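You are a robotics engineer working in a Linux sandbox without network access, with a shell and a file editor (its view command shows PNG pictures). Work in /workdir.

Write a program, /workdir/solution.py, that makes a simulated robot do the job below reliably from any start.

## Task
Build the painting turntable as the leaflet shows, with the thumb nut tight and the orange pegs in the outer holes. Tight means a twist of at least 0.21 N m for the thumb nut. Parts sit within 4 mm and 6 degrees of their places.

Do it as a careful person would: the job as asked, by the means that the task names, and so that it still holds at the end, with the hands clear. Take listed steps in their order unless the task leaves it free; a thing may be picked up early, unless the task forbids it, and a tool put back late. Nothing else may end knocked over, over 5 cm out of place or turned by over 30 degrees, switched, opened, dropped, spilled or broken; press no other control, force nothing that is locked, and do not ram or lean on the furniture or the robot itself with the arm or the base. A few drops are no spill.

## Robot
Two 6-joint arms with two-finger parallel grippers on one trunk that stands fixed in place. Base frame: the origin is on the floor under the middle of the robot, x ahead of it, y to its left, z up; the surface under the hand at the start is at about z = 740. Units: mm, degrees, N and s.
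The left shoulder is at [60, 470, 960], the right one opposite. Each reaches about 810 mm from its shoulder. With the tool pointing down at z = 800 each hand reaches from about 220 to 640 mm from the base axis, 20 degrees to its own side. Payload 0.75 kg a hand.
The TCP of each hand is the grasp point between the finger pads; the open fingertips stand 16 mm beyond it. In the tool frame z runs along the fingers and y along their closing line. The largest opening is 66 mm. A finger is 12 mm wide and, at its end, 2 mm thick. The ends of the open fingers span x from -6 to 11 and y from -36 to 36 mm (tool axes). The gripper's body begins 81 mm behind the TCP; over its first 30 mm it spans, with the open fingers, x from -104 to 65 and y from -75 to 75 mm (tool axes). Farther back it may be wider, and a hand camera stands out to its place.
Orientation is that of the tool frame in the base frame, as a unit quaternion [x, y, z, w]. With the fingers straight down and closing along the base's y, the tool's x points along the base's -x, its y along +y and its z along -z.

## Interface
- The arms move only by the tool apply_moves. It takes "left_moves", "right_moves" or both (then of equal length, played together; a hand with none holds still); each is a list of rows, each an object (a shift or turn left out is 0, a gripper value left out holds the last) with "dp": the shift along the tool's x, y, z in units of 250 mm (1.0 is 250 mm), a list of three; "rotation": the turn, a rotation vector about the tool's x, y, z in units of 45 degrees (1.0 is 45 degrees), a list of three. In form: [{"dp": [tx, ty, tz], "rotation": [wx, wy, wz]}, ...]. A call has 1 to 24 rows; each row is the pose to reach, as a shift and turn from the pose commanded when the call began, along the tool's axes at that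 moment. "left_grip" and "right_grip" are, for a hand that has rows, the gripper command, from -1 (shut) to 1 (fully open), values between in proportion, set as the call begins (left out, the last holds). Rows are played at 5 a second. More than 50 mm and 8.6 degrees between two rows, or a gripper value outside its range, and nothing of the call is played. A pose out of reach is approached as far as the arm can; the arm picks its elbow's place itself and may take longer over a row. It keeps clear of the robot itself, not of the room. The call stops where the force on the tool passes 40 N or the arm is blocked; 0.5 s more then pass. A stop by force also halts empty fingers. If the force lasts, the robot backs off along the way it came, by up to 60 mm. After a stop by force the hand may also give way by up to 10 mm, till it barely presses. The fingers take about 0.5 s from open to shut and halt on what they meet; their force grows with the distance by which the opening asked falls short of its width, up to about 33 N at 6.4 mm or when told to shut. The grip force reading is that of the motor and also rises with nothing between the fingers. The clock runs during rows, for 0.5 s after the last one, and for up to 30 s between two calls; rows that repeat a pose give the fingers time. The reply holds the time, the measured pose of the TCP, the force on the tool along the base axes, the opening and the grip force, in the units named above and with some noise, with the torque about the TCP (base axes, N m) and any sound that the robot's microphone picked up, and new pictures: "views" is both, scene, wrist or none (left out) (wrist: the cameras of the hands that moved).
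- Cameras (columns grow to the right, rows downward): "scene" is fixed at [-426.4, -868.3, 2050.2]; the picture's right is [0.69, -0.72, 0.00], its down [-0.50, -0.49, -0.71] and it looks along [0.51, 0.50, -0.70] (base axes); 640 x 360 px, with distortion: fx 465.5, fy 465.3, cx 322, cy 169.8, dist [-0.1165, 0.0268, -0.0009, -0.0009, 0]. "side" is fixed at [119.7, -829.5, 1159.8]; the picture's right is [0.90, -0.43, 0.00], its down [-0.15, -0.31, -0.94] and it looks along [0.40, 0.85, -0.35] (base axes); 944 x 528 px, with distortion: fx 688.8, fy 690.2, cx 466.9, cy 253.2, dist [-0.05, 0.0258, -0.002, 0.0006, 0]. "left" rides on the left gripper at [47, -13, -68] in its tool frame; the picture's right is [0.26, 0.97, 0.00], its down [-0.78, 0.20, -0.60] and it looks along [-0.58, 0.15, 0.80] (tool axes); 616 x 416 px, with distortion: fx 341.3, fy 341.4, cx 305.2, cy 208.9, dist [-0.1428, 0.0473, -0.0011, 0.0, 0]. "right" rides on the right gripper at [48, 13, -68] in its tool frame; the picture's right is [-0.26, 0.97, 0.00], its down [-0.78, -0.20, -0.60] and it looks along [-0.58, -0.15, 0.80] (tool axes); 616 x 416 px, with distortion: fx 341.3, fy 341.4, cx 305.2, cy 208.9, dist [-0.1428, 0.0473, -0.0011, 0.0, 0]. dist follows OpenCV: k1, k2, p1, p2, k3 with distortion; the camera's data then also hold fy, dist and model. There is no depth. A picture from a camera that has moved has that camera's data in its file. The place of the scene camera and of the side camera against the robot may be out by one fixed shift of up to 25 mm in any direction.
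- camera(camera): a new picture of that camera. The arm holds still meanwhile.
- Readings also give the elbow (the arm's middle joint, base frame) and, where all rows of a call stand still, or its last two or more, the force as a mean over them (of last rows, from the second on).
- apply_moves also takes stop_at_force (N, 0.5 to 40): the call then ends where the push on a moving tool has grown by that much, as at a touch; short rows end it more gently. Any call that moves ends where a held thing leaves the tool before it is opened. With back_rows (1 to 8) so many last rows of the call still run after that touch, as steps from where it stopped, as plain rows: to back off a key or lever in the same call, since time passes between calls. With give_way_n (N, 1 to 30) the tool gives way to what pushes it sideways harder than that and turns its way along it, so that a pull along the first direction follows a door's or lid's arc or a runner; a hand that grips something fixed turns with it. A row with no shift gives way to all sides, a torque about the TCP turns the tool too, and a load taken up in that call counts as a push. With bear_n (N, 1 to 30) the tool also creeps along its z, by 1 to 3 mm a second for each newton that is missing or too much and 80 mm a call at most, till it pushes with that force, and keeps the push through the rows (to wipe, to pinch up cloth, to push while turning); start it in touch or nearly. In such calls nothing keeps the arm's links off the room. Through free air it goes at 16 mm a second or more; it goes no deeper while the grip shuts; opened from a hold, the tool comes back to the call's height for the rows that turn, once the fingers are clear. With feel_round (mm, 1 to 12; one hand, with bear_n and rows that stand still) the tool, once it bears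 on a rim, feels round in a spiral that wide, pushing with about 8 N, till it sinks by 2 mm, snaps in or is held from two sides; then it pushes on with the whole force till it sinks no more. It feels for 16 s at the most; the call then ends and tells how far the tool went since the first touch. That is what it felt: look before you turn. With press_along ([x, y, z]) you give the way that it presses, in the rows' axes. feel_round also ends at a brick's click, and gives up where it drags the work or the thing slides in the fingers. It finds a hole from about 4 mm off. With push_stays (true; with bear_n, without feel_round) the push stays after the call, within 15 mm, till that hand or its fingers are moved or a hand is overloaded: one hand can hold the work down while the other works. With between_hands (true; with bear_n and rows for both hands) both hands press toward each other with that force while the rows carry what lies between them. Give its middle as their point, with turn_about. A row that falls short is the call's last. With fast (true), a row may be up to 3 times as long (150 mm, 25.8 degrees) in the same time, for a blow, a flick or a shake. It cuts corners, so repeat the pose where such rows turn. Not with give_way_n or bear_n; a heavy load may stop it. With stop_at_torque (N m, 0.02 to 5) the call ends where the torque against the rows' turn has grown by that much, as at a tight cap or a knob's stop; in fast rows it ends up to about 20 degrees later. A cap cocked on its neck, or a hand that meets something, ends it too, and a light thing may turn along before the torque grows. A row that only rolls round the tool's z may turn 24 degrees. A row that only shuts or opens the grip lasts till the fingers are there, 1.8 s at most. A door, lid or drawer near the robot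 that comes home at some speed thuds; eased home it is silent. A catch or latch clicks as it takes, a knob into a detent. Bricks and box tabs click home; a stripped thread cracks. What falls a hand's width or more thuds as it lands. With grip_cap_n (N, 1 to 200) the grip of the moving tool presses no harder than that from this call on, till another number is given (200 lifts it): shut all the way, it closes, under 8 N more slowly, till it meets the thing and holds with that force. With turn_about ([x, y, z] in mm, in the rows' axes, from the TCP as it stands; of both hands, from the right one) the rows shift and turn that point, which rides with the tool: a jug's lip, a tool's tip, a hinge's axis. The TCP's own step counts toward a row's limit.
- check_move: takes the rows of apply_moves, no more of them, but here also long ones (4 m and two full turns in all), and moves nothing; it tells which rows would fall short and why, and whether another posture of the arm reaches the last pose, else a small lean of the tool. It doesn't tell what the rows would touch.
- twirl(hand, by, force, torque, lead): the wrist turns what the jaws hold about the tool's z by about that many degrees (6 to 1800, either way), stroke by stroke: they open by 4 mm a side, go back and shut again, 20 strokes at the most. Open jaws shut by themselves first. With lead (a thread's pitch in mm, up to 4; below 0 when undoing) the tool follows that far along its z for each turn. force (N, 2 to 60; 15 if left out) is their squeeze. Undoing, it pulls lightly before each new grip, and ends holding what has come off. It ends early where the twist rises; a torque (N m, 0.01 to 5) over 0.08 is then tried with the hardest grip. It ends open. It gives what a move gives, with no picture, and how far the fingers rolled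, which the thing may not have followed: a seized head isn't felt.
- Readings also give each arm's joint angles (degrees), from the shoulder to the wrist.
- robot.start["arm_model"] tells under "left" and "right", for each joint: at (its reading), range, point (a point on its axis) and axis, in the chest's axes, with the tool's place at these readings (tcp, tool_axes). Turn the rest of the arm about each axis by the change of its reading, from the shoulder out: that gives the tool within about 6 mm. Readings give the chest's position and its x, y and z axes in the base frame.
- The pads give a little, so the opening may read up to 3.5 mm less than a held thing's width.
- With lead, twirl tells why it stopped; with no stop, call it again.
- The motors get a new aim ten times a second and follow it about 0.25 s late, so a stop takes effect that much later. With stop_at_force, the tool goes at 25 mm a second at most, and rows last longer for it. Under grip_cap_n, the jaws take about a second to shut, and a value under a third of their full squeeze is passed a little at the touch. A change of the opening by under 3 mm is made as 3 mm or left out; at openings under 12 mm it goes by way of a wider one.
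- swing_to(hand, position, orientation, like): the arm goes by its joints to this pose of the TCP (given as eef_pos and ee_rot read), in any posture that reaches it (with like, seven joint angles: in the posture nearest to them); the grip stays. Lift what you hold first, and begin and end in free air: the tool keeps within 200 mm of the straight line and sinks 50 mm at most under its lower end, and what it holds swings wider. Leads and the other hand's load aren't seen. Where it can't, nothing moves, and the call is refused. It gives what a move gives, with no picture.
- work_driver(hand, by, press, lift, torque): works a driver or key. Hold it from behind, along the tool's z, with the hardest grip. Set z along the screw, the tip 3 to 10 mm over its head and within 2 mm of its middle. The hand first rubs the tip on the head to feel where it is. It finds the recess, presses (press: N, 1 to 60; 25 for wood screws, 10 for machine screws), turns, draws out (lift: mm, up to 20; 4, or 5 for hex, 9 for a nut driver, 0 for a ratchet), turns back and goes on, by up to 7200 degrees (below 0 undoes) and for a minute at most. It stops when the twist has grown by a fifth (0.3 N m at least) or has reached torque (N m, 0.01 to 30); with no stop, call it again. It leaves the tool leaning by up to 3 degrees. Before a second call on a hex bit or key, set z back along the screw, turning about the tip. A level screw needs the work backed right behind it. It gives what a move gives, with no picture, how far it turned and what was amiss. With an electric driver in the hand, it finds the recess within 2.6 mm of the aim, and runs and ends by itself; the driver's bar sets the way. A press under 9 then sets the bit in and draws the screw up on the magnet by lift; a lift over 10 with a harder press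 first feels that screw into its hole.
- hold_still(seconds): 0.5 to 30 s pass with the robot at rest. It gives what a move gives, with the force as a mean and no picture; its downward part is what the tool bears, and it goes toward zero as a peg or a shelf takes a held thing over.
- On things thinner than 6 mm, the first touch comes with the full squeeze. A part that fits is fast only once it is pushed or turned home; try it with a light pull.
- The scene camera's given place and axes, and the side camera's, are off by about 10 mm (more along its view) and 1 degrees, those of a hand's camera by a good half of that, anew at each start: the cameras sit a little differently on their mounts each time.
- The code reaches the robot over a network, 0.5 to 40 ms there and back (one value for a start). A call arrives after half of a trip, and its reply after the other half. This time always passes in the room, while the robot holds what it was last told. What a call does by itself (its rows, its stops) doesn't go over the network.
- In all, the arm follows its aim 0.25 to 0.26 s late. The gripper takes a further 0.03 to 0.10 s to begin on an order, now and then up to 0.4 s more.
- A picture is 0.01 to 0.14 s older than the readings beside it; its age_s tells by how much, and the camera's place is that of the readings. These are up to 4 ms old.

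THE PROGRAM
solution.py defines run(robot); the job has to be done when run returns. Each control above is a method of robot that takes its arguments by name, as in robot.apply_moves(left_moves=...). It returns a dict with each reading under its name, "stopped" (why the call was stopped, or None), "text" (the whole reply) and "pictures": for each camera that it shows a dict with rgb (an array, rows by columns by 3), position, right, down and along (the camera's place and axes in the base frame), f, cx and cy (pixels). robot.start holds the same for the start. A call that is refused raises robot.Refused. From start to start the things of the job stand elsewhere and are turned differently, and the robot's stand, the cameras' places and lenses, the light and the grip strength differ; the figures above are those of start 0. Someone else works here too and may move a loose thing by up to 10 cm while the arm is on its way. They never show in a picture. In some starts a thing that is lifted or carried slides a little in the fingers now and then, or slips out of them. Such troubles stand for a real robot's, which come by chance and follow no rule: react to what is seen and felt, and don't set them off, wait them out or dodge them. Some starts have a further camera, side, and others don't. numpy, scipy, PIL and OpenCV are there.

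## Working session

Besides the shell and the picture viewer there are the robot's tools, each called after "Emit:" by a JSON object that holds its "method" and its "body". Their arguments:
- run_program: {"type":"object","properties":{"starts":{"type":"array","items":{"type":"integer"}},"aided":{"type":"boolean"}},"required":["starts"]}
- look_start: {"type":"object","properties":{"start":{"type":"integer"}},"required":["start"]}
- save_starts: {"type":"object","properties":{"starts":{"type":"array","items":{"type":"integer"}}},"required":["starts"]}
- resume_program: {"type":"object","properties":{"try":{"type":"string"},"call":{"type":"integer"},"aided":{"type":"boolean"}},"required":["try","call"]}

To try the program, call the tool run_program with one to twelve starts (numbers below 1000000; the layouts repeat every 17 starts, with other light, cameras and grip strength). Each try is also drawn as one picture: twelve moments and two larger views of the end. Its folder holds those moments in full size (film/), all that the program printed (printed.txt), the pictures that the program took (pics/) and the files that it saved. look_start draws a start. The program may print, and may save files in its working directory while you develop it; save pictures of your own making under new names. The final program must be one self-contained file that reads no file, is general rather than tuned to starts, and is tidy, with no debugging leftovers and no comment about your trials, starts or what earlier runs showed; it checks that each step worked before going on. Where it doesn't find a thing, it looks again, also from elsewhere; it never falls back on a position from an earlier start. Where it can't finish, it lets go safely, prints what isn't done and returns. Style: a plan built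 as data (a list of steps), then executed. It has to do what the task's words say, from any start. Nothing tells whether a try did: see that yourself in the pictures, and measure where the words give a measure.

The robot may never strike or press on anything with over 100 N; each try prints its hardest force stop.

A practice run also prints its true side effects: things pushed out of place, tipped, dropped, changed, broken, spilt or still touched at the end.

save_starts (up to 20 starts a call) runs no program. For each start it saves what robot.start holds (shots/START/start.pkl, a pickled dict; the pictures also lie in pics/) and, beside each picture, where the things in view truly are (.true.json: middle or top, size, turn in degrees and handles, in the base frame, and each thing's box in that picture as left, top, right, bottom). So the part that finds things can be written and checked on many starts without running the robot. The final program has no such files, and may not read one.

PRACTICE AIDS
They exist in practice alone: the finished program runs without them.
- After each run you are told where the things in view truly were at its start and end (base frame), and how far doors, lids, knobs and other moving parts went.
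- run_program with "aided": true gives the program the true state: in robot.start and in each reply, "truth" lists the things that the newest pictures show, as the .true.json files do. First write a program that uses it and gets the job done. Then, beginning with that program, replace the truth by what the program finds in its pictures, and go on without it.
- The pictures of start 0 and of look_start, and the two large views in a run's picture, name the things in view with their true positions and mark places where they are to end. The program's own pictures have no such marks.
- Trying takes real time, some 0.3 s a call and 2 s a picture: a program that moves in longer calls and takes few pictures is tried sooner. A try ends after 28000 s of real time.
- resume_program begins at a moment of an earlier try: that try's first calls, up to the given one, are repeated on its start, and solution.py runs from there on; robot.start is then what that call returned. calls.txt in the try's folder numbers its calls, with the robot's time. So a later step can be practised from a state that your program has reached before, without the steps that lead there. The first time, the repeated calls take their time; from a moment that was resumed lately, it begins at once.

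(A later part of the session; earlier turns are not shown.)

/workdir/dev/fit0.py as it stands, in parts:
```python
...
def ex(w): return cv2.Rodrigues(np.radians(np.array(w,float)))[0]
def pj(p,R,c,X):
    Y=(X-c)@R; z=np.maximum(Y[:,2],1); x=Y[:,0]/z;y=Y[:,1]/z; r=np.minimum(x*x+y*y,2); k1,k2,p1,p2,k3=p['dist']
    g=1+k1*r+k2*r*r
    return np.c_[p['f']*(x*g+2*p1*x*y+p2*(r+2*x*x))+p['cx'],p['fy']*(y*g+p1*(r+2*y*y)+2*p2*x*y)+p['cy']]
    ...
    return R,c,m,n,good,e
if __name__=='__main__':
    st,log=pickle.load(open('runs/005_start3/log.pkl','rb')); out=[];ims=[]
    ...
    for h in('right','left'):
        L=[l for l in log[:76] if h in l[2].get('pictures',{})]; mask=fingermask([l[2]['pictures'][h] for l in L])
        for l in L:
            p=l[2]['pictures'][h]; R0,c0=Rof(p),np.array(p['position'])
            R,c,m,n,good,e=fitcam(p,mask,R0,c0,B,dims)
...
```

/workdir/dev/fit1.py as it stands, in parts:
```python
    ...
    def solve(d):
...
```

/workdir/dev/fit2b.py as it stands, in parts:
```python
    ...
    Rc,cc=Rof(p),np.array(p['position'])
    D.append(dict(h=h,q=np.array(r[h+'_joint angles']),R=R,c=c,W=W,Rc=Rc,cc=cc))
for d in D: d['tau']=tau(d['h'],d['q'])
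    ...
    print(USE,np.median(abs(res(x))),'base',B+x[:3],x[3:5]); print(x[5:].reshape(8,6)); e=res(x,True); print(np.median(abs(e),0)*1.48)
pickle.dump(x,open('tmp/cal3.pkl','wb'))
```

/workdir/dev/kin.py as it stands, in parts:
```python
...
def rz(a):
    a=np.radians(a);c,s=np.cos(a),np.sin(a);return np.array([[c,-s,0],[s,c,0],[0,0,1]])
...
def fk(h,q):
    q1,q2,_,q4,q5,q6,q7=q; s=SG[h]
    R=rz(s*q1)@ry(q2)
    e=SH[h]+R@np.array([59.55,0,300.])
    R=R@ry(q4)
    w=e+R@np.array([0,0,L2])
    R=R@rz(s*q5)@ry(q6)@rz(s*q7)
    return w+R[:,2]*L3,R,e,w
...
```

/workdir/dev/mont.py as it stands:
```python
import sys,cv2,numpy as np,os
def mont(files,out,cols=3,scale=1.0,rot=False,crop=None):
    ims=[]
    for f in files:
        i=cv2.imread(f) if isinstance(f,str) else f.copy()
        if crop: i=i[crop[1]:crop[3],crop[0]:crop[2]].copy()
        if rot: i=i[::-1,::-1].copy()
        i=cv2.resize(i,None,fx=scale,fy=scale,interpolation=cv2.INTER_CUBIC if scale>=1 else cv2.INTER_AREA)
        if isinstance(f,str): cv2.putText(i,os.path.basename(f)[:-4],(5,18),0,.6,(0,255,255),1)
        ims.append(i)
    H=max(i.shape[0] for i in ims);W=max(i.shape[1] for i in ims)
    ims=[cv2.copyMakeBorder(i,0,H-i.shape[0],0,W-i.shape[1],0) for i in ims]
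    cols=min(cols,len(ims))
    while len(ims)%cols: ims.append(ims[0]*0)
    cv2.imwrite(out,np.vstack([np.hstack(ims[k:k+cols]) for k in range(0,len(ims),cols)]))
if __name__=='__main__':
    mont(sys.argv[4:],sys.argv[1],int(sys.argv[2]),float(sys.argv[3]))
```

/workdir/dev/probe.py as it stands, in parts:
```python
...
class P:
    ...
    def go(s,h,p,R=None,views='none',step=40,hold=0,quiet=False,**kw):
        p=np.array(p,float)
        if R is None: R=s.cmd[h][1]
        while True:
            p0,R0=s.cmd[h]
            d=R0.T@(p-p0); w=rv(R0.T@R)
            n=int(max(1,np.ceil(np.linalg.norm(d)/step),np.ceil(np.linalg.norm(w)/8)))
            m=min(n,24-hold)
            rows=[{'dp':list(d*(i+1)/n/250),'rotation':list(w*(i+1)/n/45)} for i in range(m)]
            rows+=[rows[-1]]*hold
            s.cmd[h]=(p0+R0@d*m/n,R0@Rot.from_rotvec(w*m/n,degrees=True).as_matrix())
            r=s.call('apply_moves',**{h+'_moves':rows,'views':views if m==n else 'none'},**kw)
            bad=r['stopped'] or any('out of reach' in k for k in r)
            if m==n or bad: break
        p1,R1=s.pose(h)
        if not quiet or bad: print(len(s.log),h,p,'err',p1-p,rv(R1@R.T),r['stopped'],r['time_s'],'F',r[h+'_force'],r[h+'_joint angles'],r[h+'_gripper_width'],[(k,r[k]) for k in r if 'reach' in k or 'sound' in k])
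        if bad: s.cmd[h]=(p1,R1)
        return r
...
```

```bash
cd /workdir; F=($(ls runs/006_start3/pics/*.png | tail -n +5)); echo ${#F[@]}; python3 dev/mont.py tmp/a.png 3 1 ${F[@]:0:4} ${F[@]:11:8}; python3 dev/mont.py tmp/b.png 3 1 ${F[@]:19:15}; python3 dev/mont.py tmp/c.png 3 1 ${F[@]:34:5} ${F[@]:46:7}; grep none runs/006_start3/printed.txt
```

```text
49
none [537, -248, 770] 40 0
none [650, -190, 750] 45 0
none [560, -38, 785] 45 0
none [368, 333, 830] 30 160
```

View /workdir/tmp/a.png

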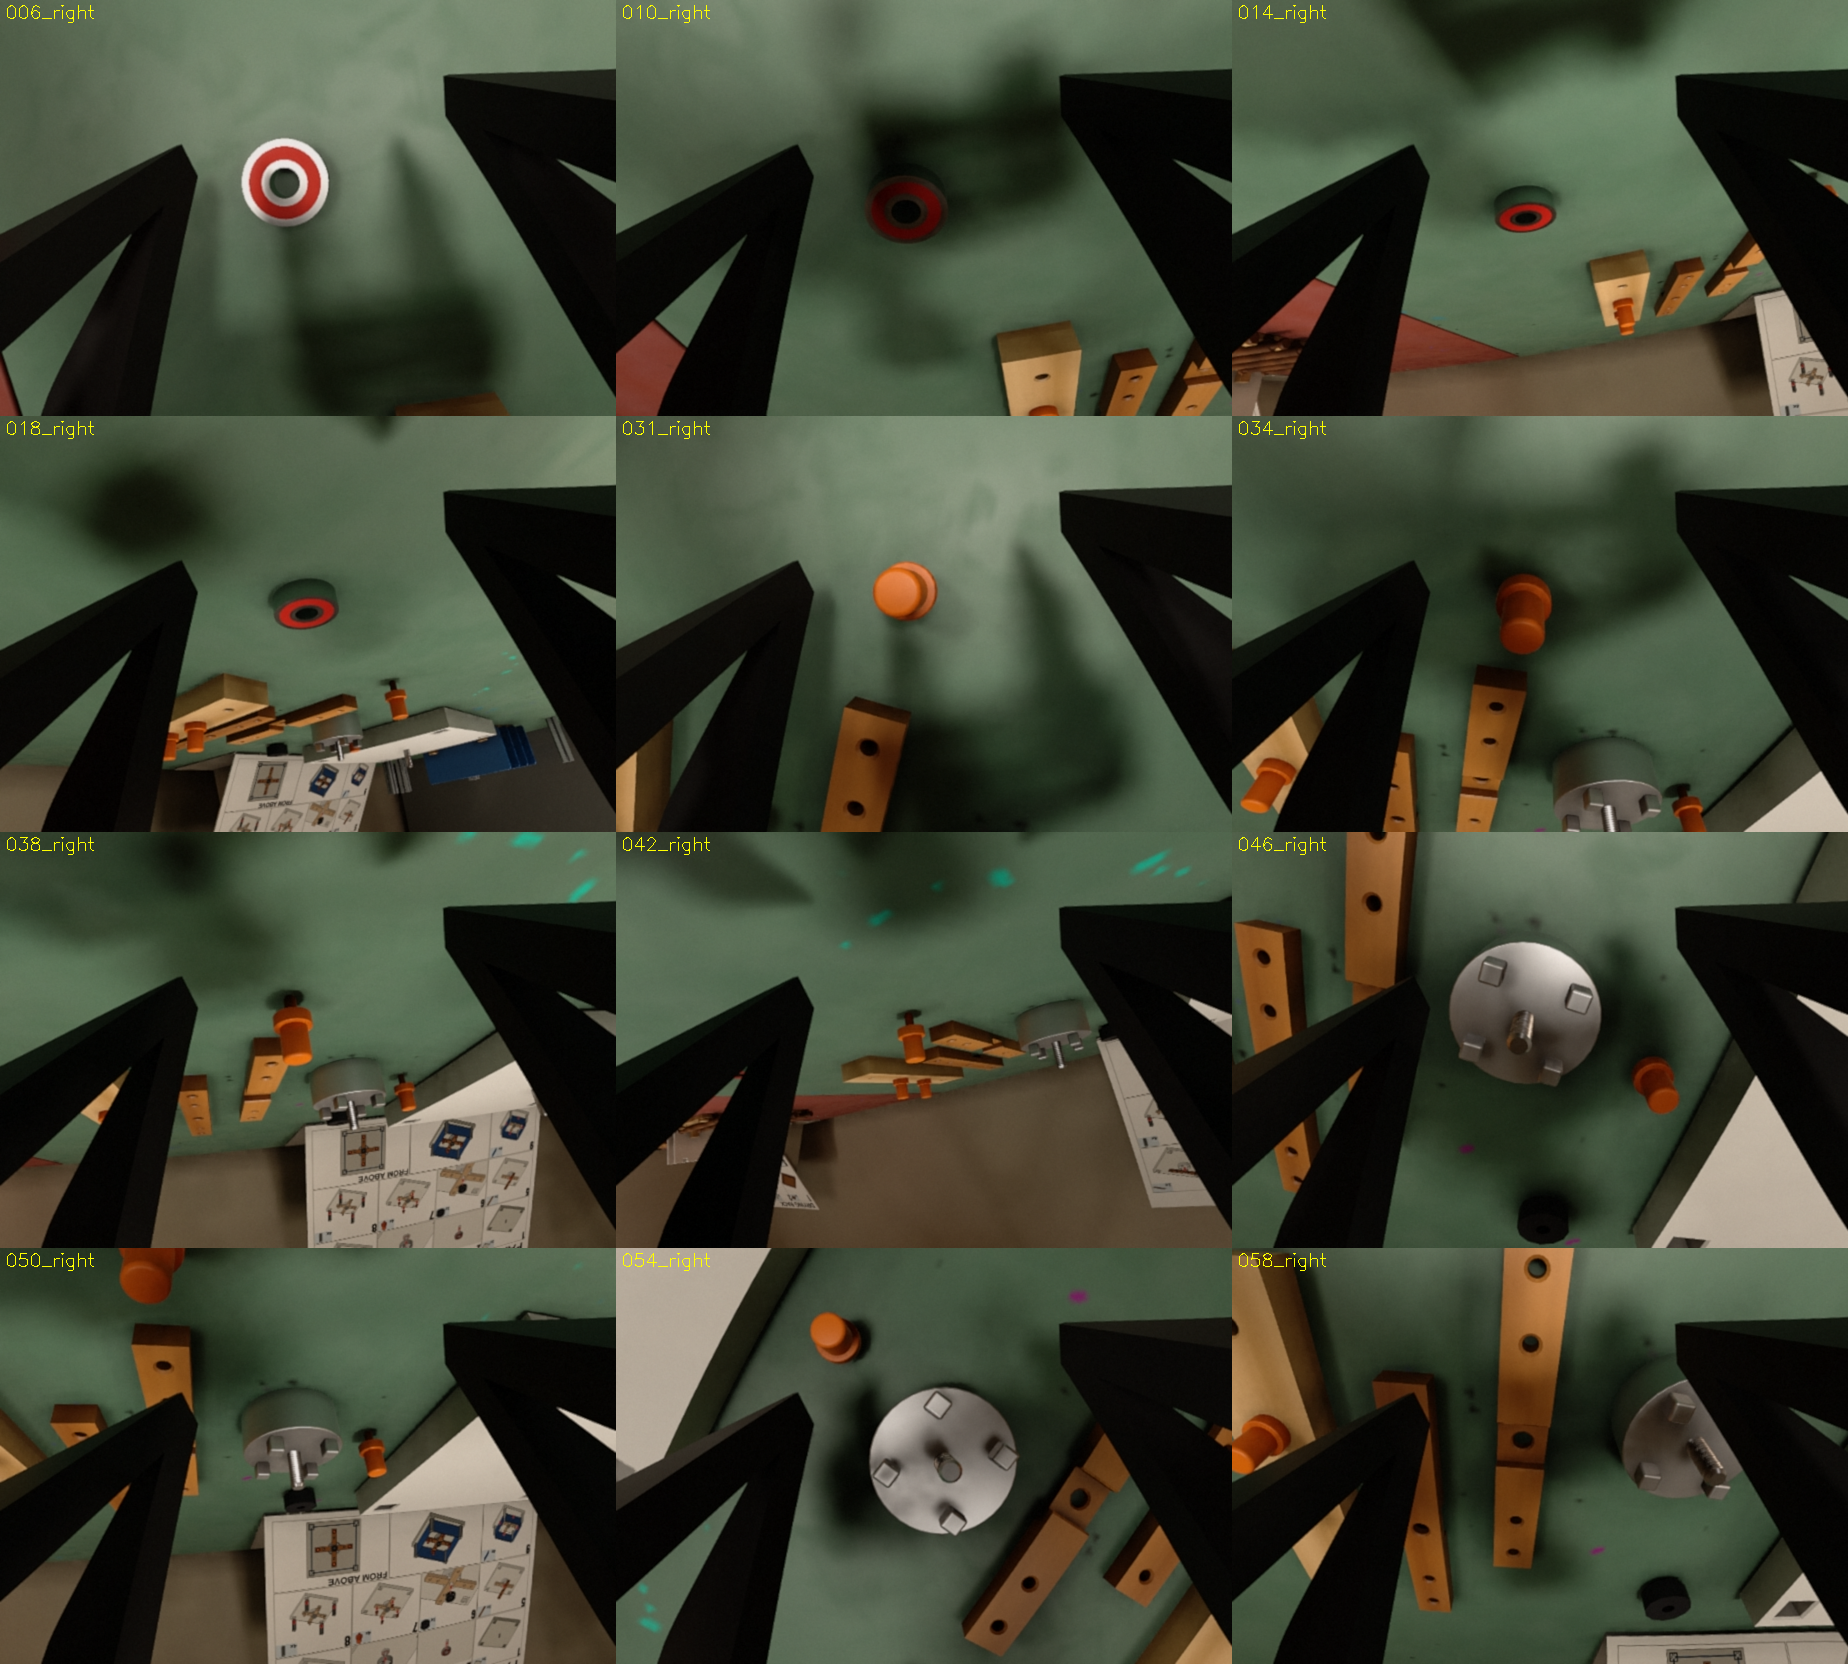

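View /workdir/tmp/b.png

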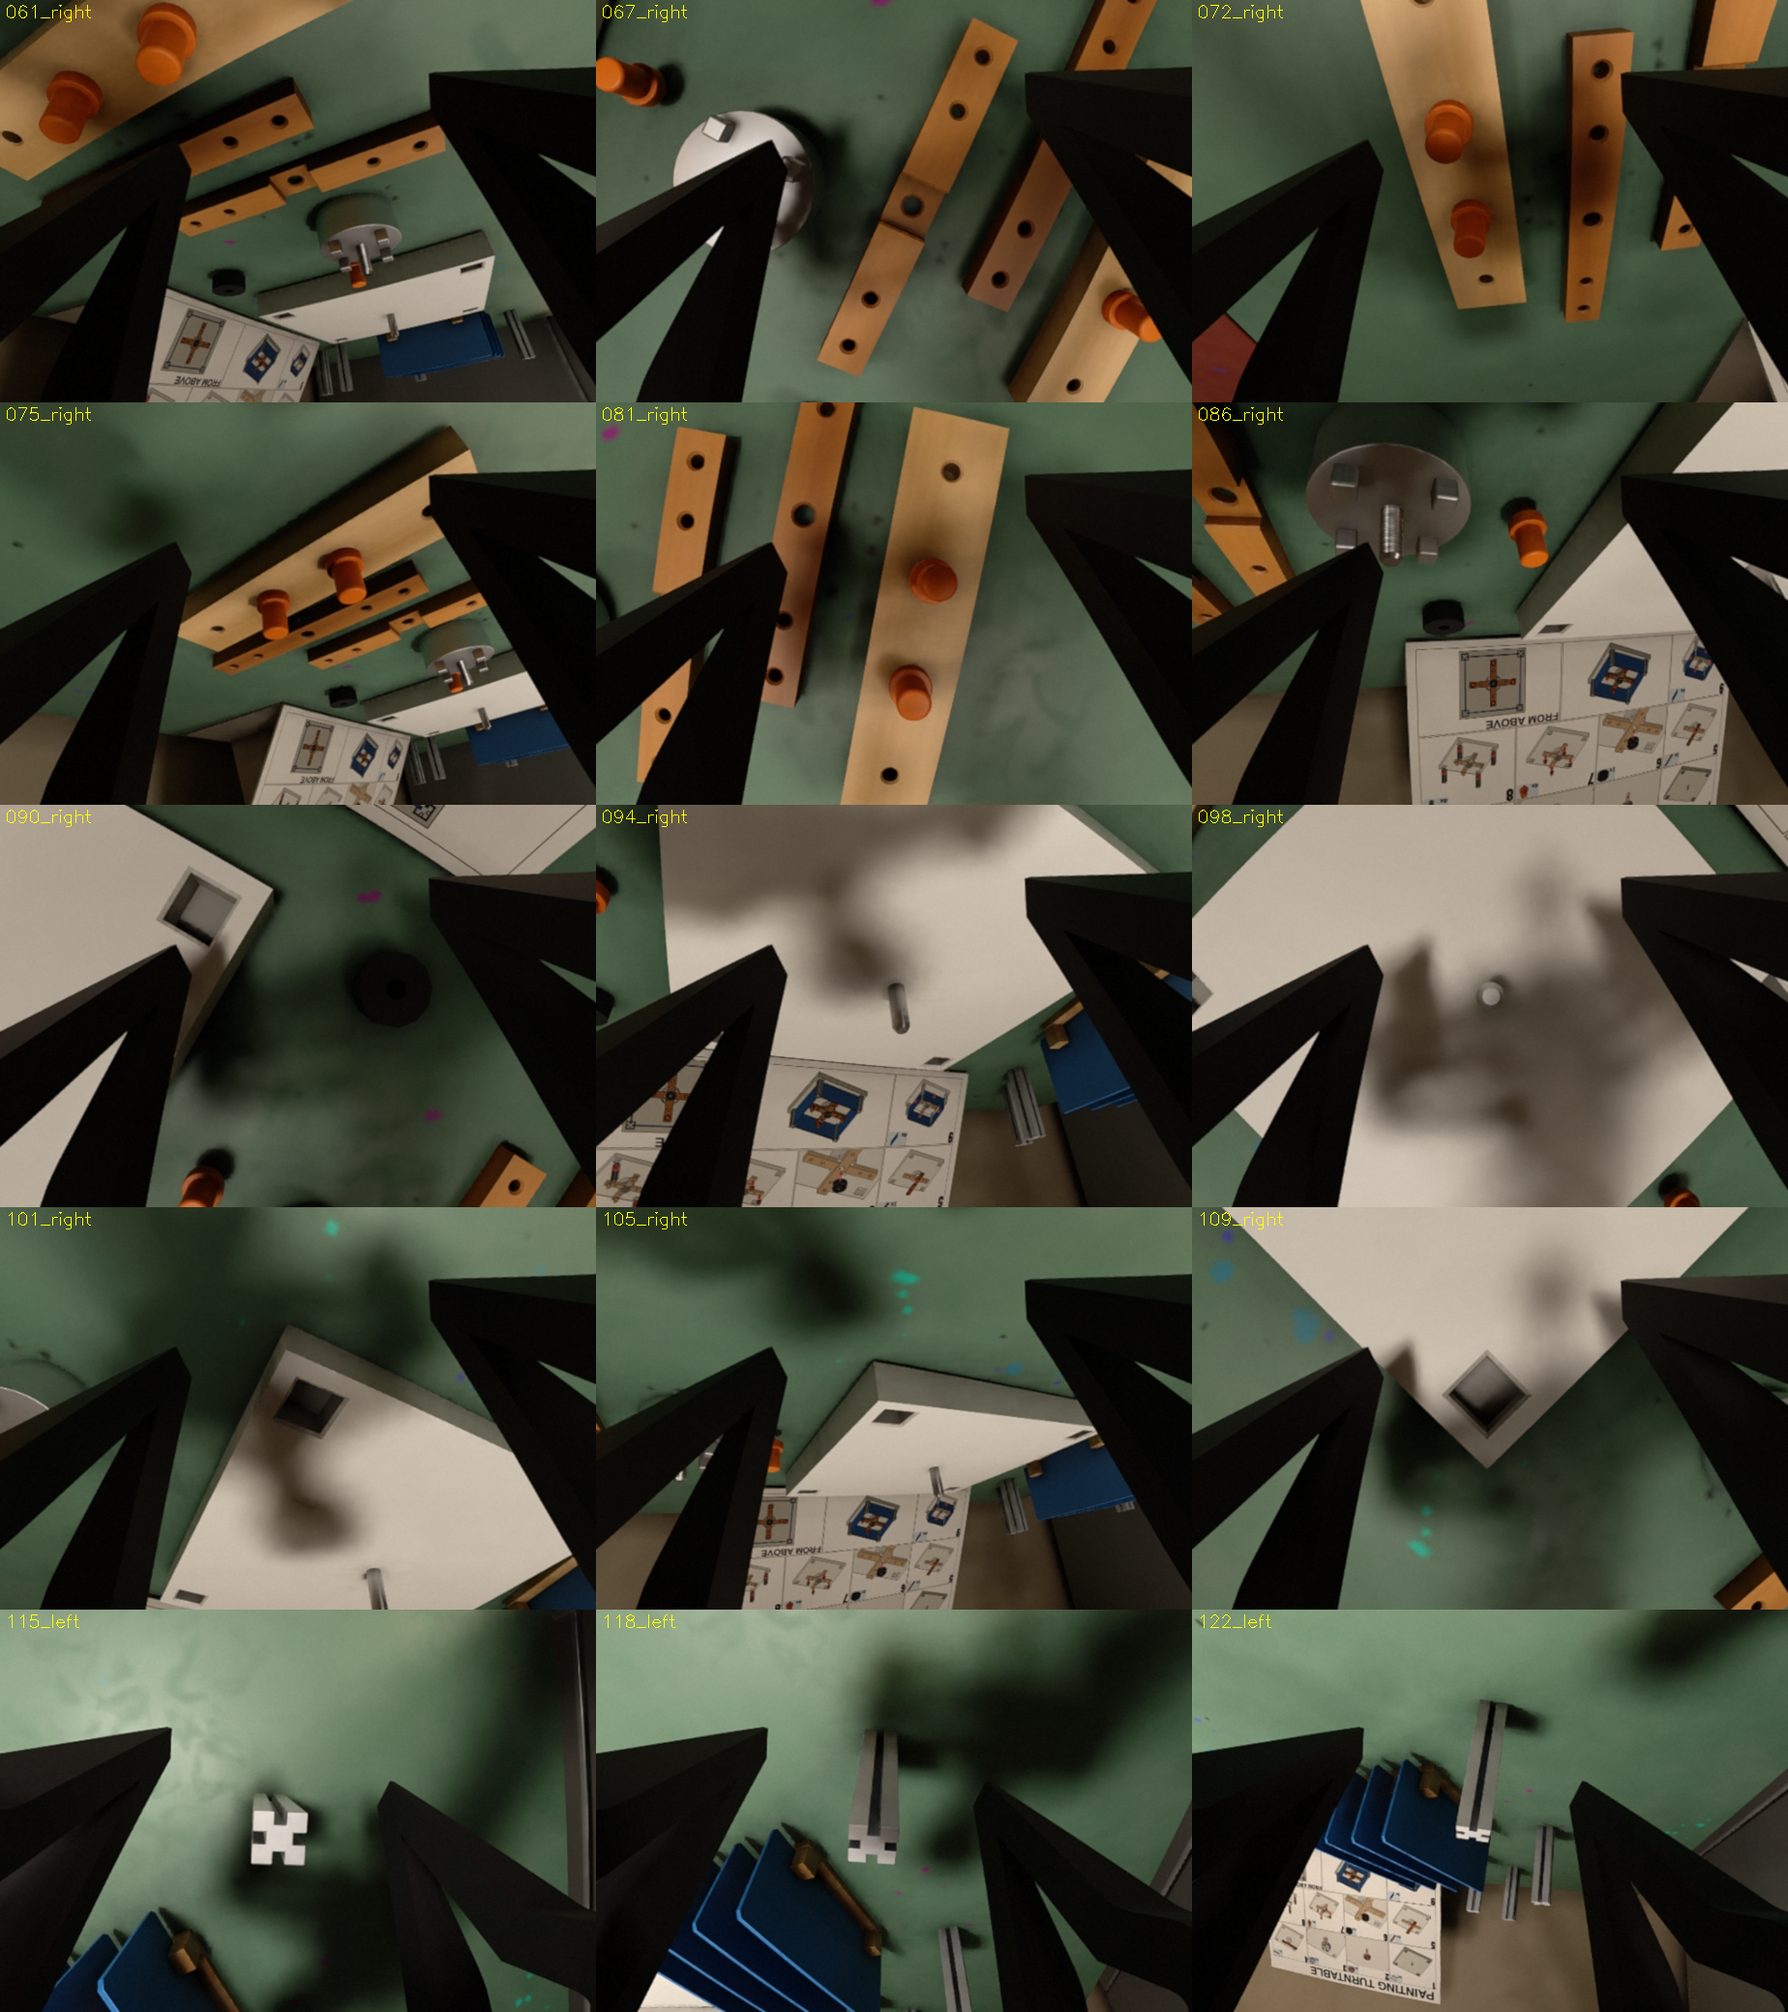

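View /workdir/tmp/c.png

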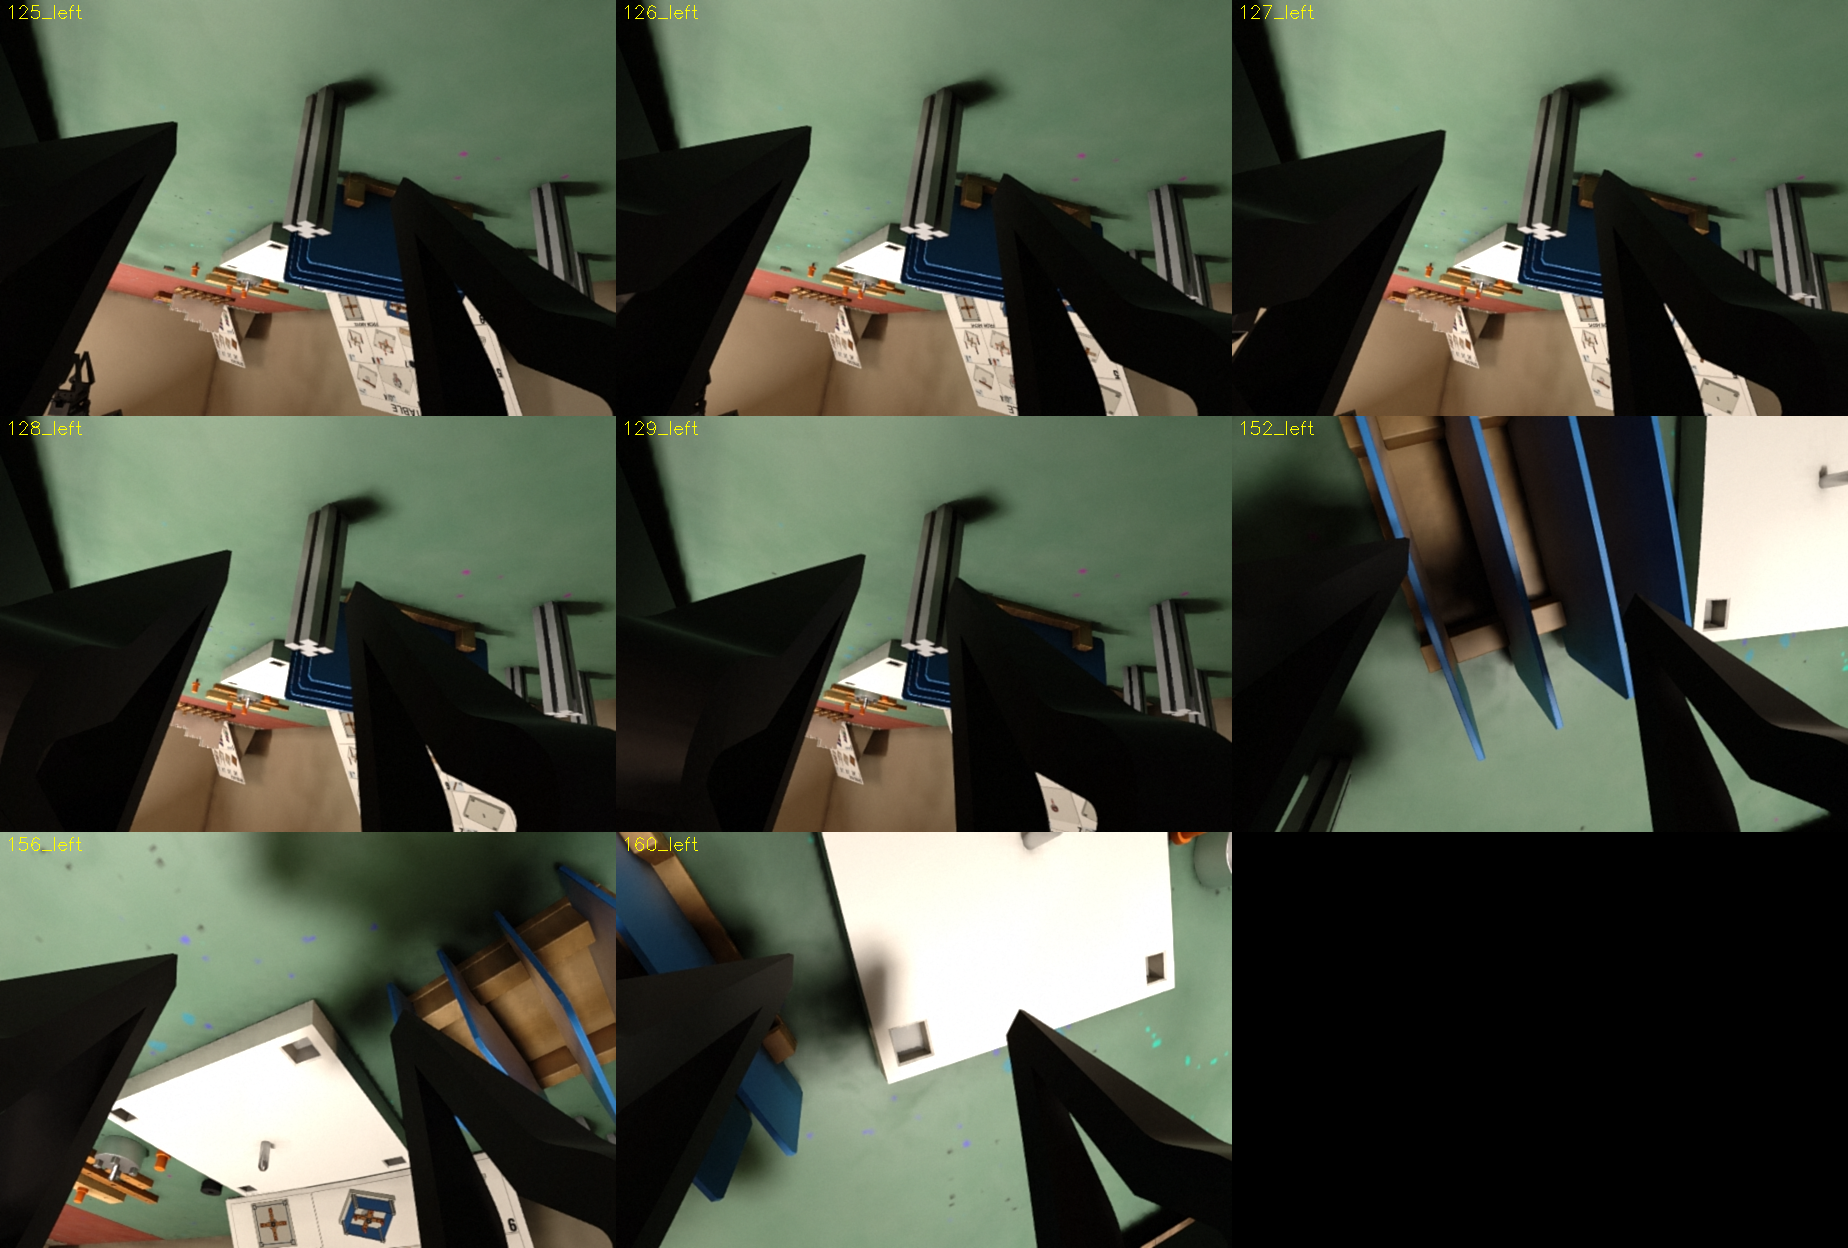

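```bash
cd /workdir; cat > dev/met.py <<'EOF'
from fit0 import *
import json,glob
X=pickle.load(open('tmp/cal3.pkl','rb'))
st,log=pickle.load(open('runs/006_start3/log.pkl','rb'))
names=sorted(glob.glob('runs/006_start3/pics/*.png'))[4:]
V={}
for f,l in zip(names,[l for l in log if l[2].get('pictures')]):
    r=l[2]; h=list(r['pictures'])[0]; p=r['pictures'][h]; y=X[5:].reshape(2,-1)[int(h=='left')]
    q=np.array(r[h+'_joint angles']); p0,R0=fk(h,q)[:2]; p1,R1=fk(h,q+np.insert(y[:6],2,0))[:2]
    R=R1@ex(y[6:9])@R0.T@Rof(p); c=p1+R1@(R0.T@(p['position']-p0)+y[9:12])
    V[int(f.split('/')[-1][:3])]=dict(p=p,R=R,c=c,h=h,w=r[h+'_gripper_width'],Rt=R1,pt=p1,r=r)
def rect(n,o,ex_,ey_,half,s=10,gain=1,grid=5):
    v=V[n]; a=np.arange(-half[0],half[0]+1e-6,1/s); b=np.arange(half[1],-half[1]-1e-6,-1/s)
    P=np.array(o)+a[None,:,None]*np.array(ex_)+b[:,None,None]*np.array(ey_)
    u=pj(v['p'],v['R'],v['c'],P.reshape(-1,3)).reshape(len(b),len(a),2).astype('f4')
    im=cv2.remap(v['p']['rgb'][...,::-1],u[...,0],u[...,1],cv2.INTER_CUBIC); im=(255*(im/255.)**(1/gain)).astype('u1')
    for i in np.arange(-100,101,grid):
        for j in np.arange(-100,101,grid):
            cv2.circle(im,(int((i+half[0])*s),int((half[1]-j)*s)),2 if i==0 or j==0 else 1,(255,255,0),-1)
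    cv2.putText(im,'%d'%n,(3,15),0,.5,(0,255,255),1); return im
def top(n,o,half,s=10,yaw=0,**k): return rect(n,o,rz(yaw)[:,0],rz(yaw)[:,1],half,s,**k)
def side(n,o,half,s=10,**k):
    d=np.array(o)-V[n]['c']; d[2]=0; d/=np.linalg.norm(d); return rect(n,o,np.cross(d,[0,0,1]),[0,0,1],half,s,**k)
def tri(obs):
    A=np.zeros((3,3));b=np.zeros(3)
    for n,uv in obs:
        v=V[n];p=v['p']; d=cv2.undistortPoints(np.array([[uv]],float),Kof(p),np.array(p['dist']))[0,0]; d=v['R']@np.r_[d,1]; d/=np.linalg.norm(d); M=np.eye(3)-np.outer(d,d); A+=M;b+=M@v['c']
    return np.linalg.solve(A,b)
if __name__=='__main__':
    print({k:v['w'] for k,v in V.items()})
    ims=[top(6,[384,-469,749],(22,22)),top(10,[384,-469,749],(22,22),gain=2),side(14,[384,-469,749],(22,22)),top(31,[425,-310,773],(22,22)),side(38,[425,-310,756],(22,22),gain=1.5),side(42,[425,-310,756],(22,22),gain=1.5),
      top(90,[650,-190,754],(22,22),gain=2.5),side(86,[650,-190,754],(22,22),gain=2.5),top(98,[560,-38,790],(22,22)),side(94,[560,-38,780],(22,22)),top(109,[458,-136,765],(22,22)),top(115,[368,333,836],(22,22),yaw=-14)]
    mont(ims,'tmp/a.png',4,1)
    mont([top(54,[537,-248,762],(35,35),8,-6),top(46,[537,-248,762],(35,35),8,-6),side(50,[537,-248,764],(35,35),8,gain=1.4)],'tmp/b1.png',3,1)
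    mont(['tmp/b1.png',top(67,[554,-316,752],(90,15),9,-2),top(58,[554,-316,752],(90,15),9,-2),top(81,[570,-425,756],(100,25),8,0)],'tmp/b.png',1,1)
    im=cv2.imread('tmp/b.png'); H=im.shape[0]//4; cv2.imwrite('tmp/b.png',np.vstack([im[:H],im[H:H+275],im[2*H:2*H+275],im[3*H:3*H+405]]))
EOF
python3 dev/met.py
```

```text
{6: 66.0, 10: 66.0, 14: 66.0, 18: 66.0, 19: 55.9, 20: 46.0, 21: 36.0, 22: 25.9, 23: 16.1, 25: 7.9, 26: 0.0, 31: 65.8, 34: 65.8, 38: 65.8, 42: 65.8, 46: 65.8, 50: 65.8, 54: 65.8, 58: 65.8, 61: 65.8, 67: 65.8, 72: 65.8, 75: 65.8, 81: 65.8, 86: 65.8, 90: 65.8, 94: 65.8, 98: 65.8, 101: 65.8, 105: 65.8, 109: 65.8, 115: 66.0, 118: 66.0, 122: 66.0, 125: 66.0, 126: 55.9, 127: 46.0, 128: 36.0, 129: 25.9, 131: 16.1, 132: 7.9, 133: 0.0, 137: 66.0, 141: 66.0, 144: 66.0, 148: 66.0, 152: 66.0, 156: 66.0, 160: 66.0}
```

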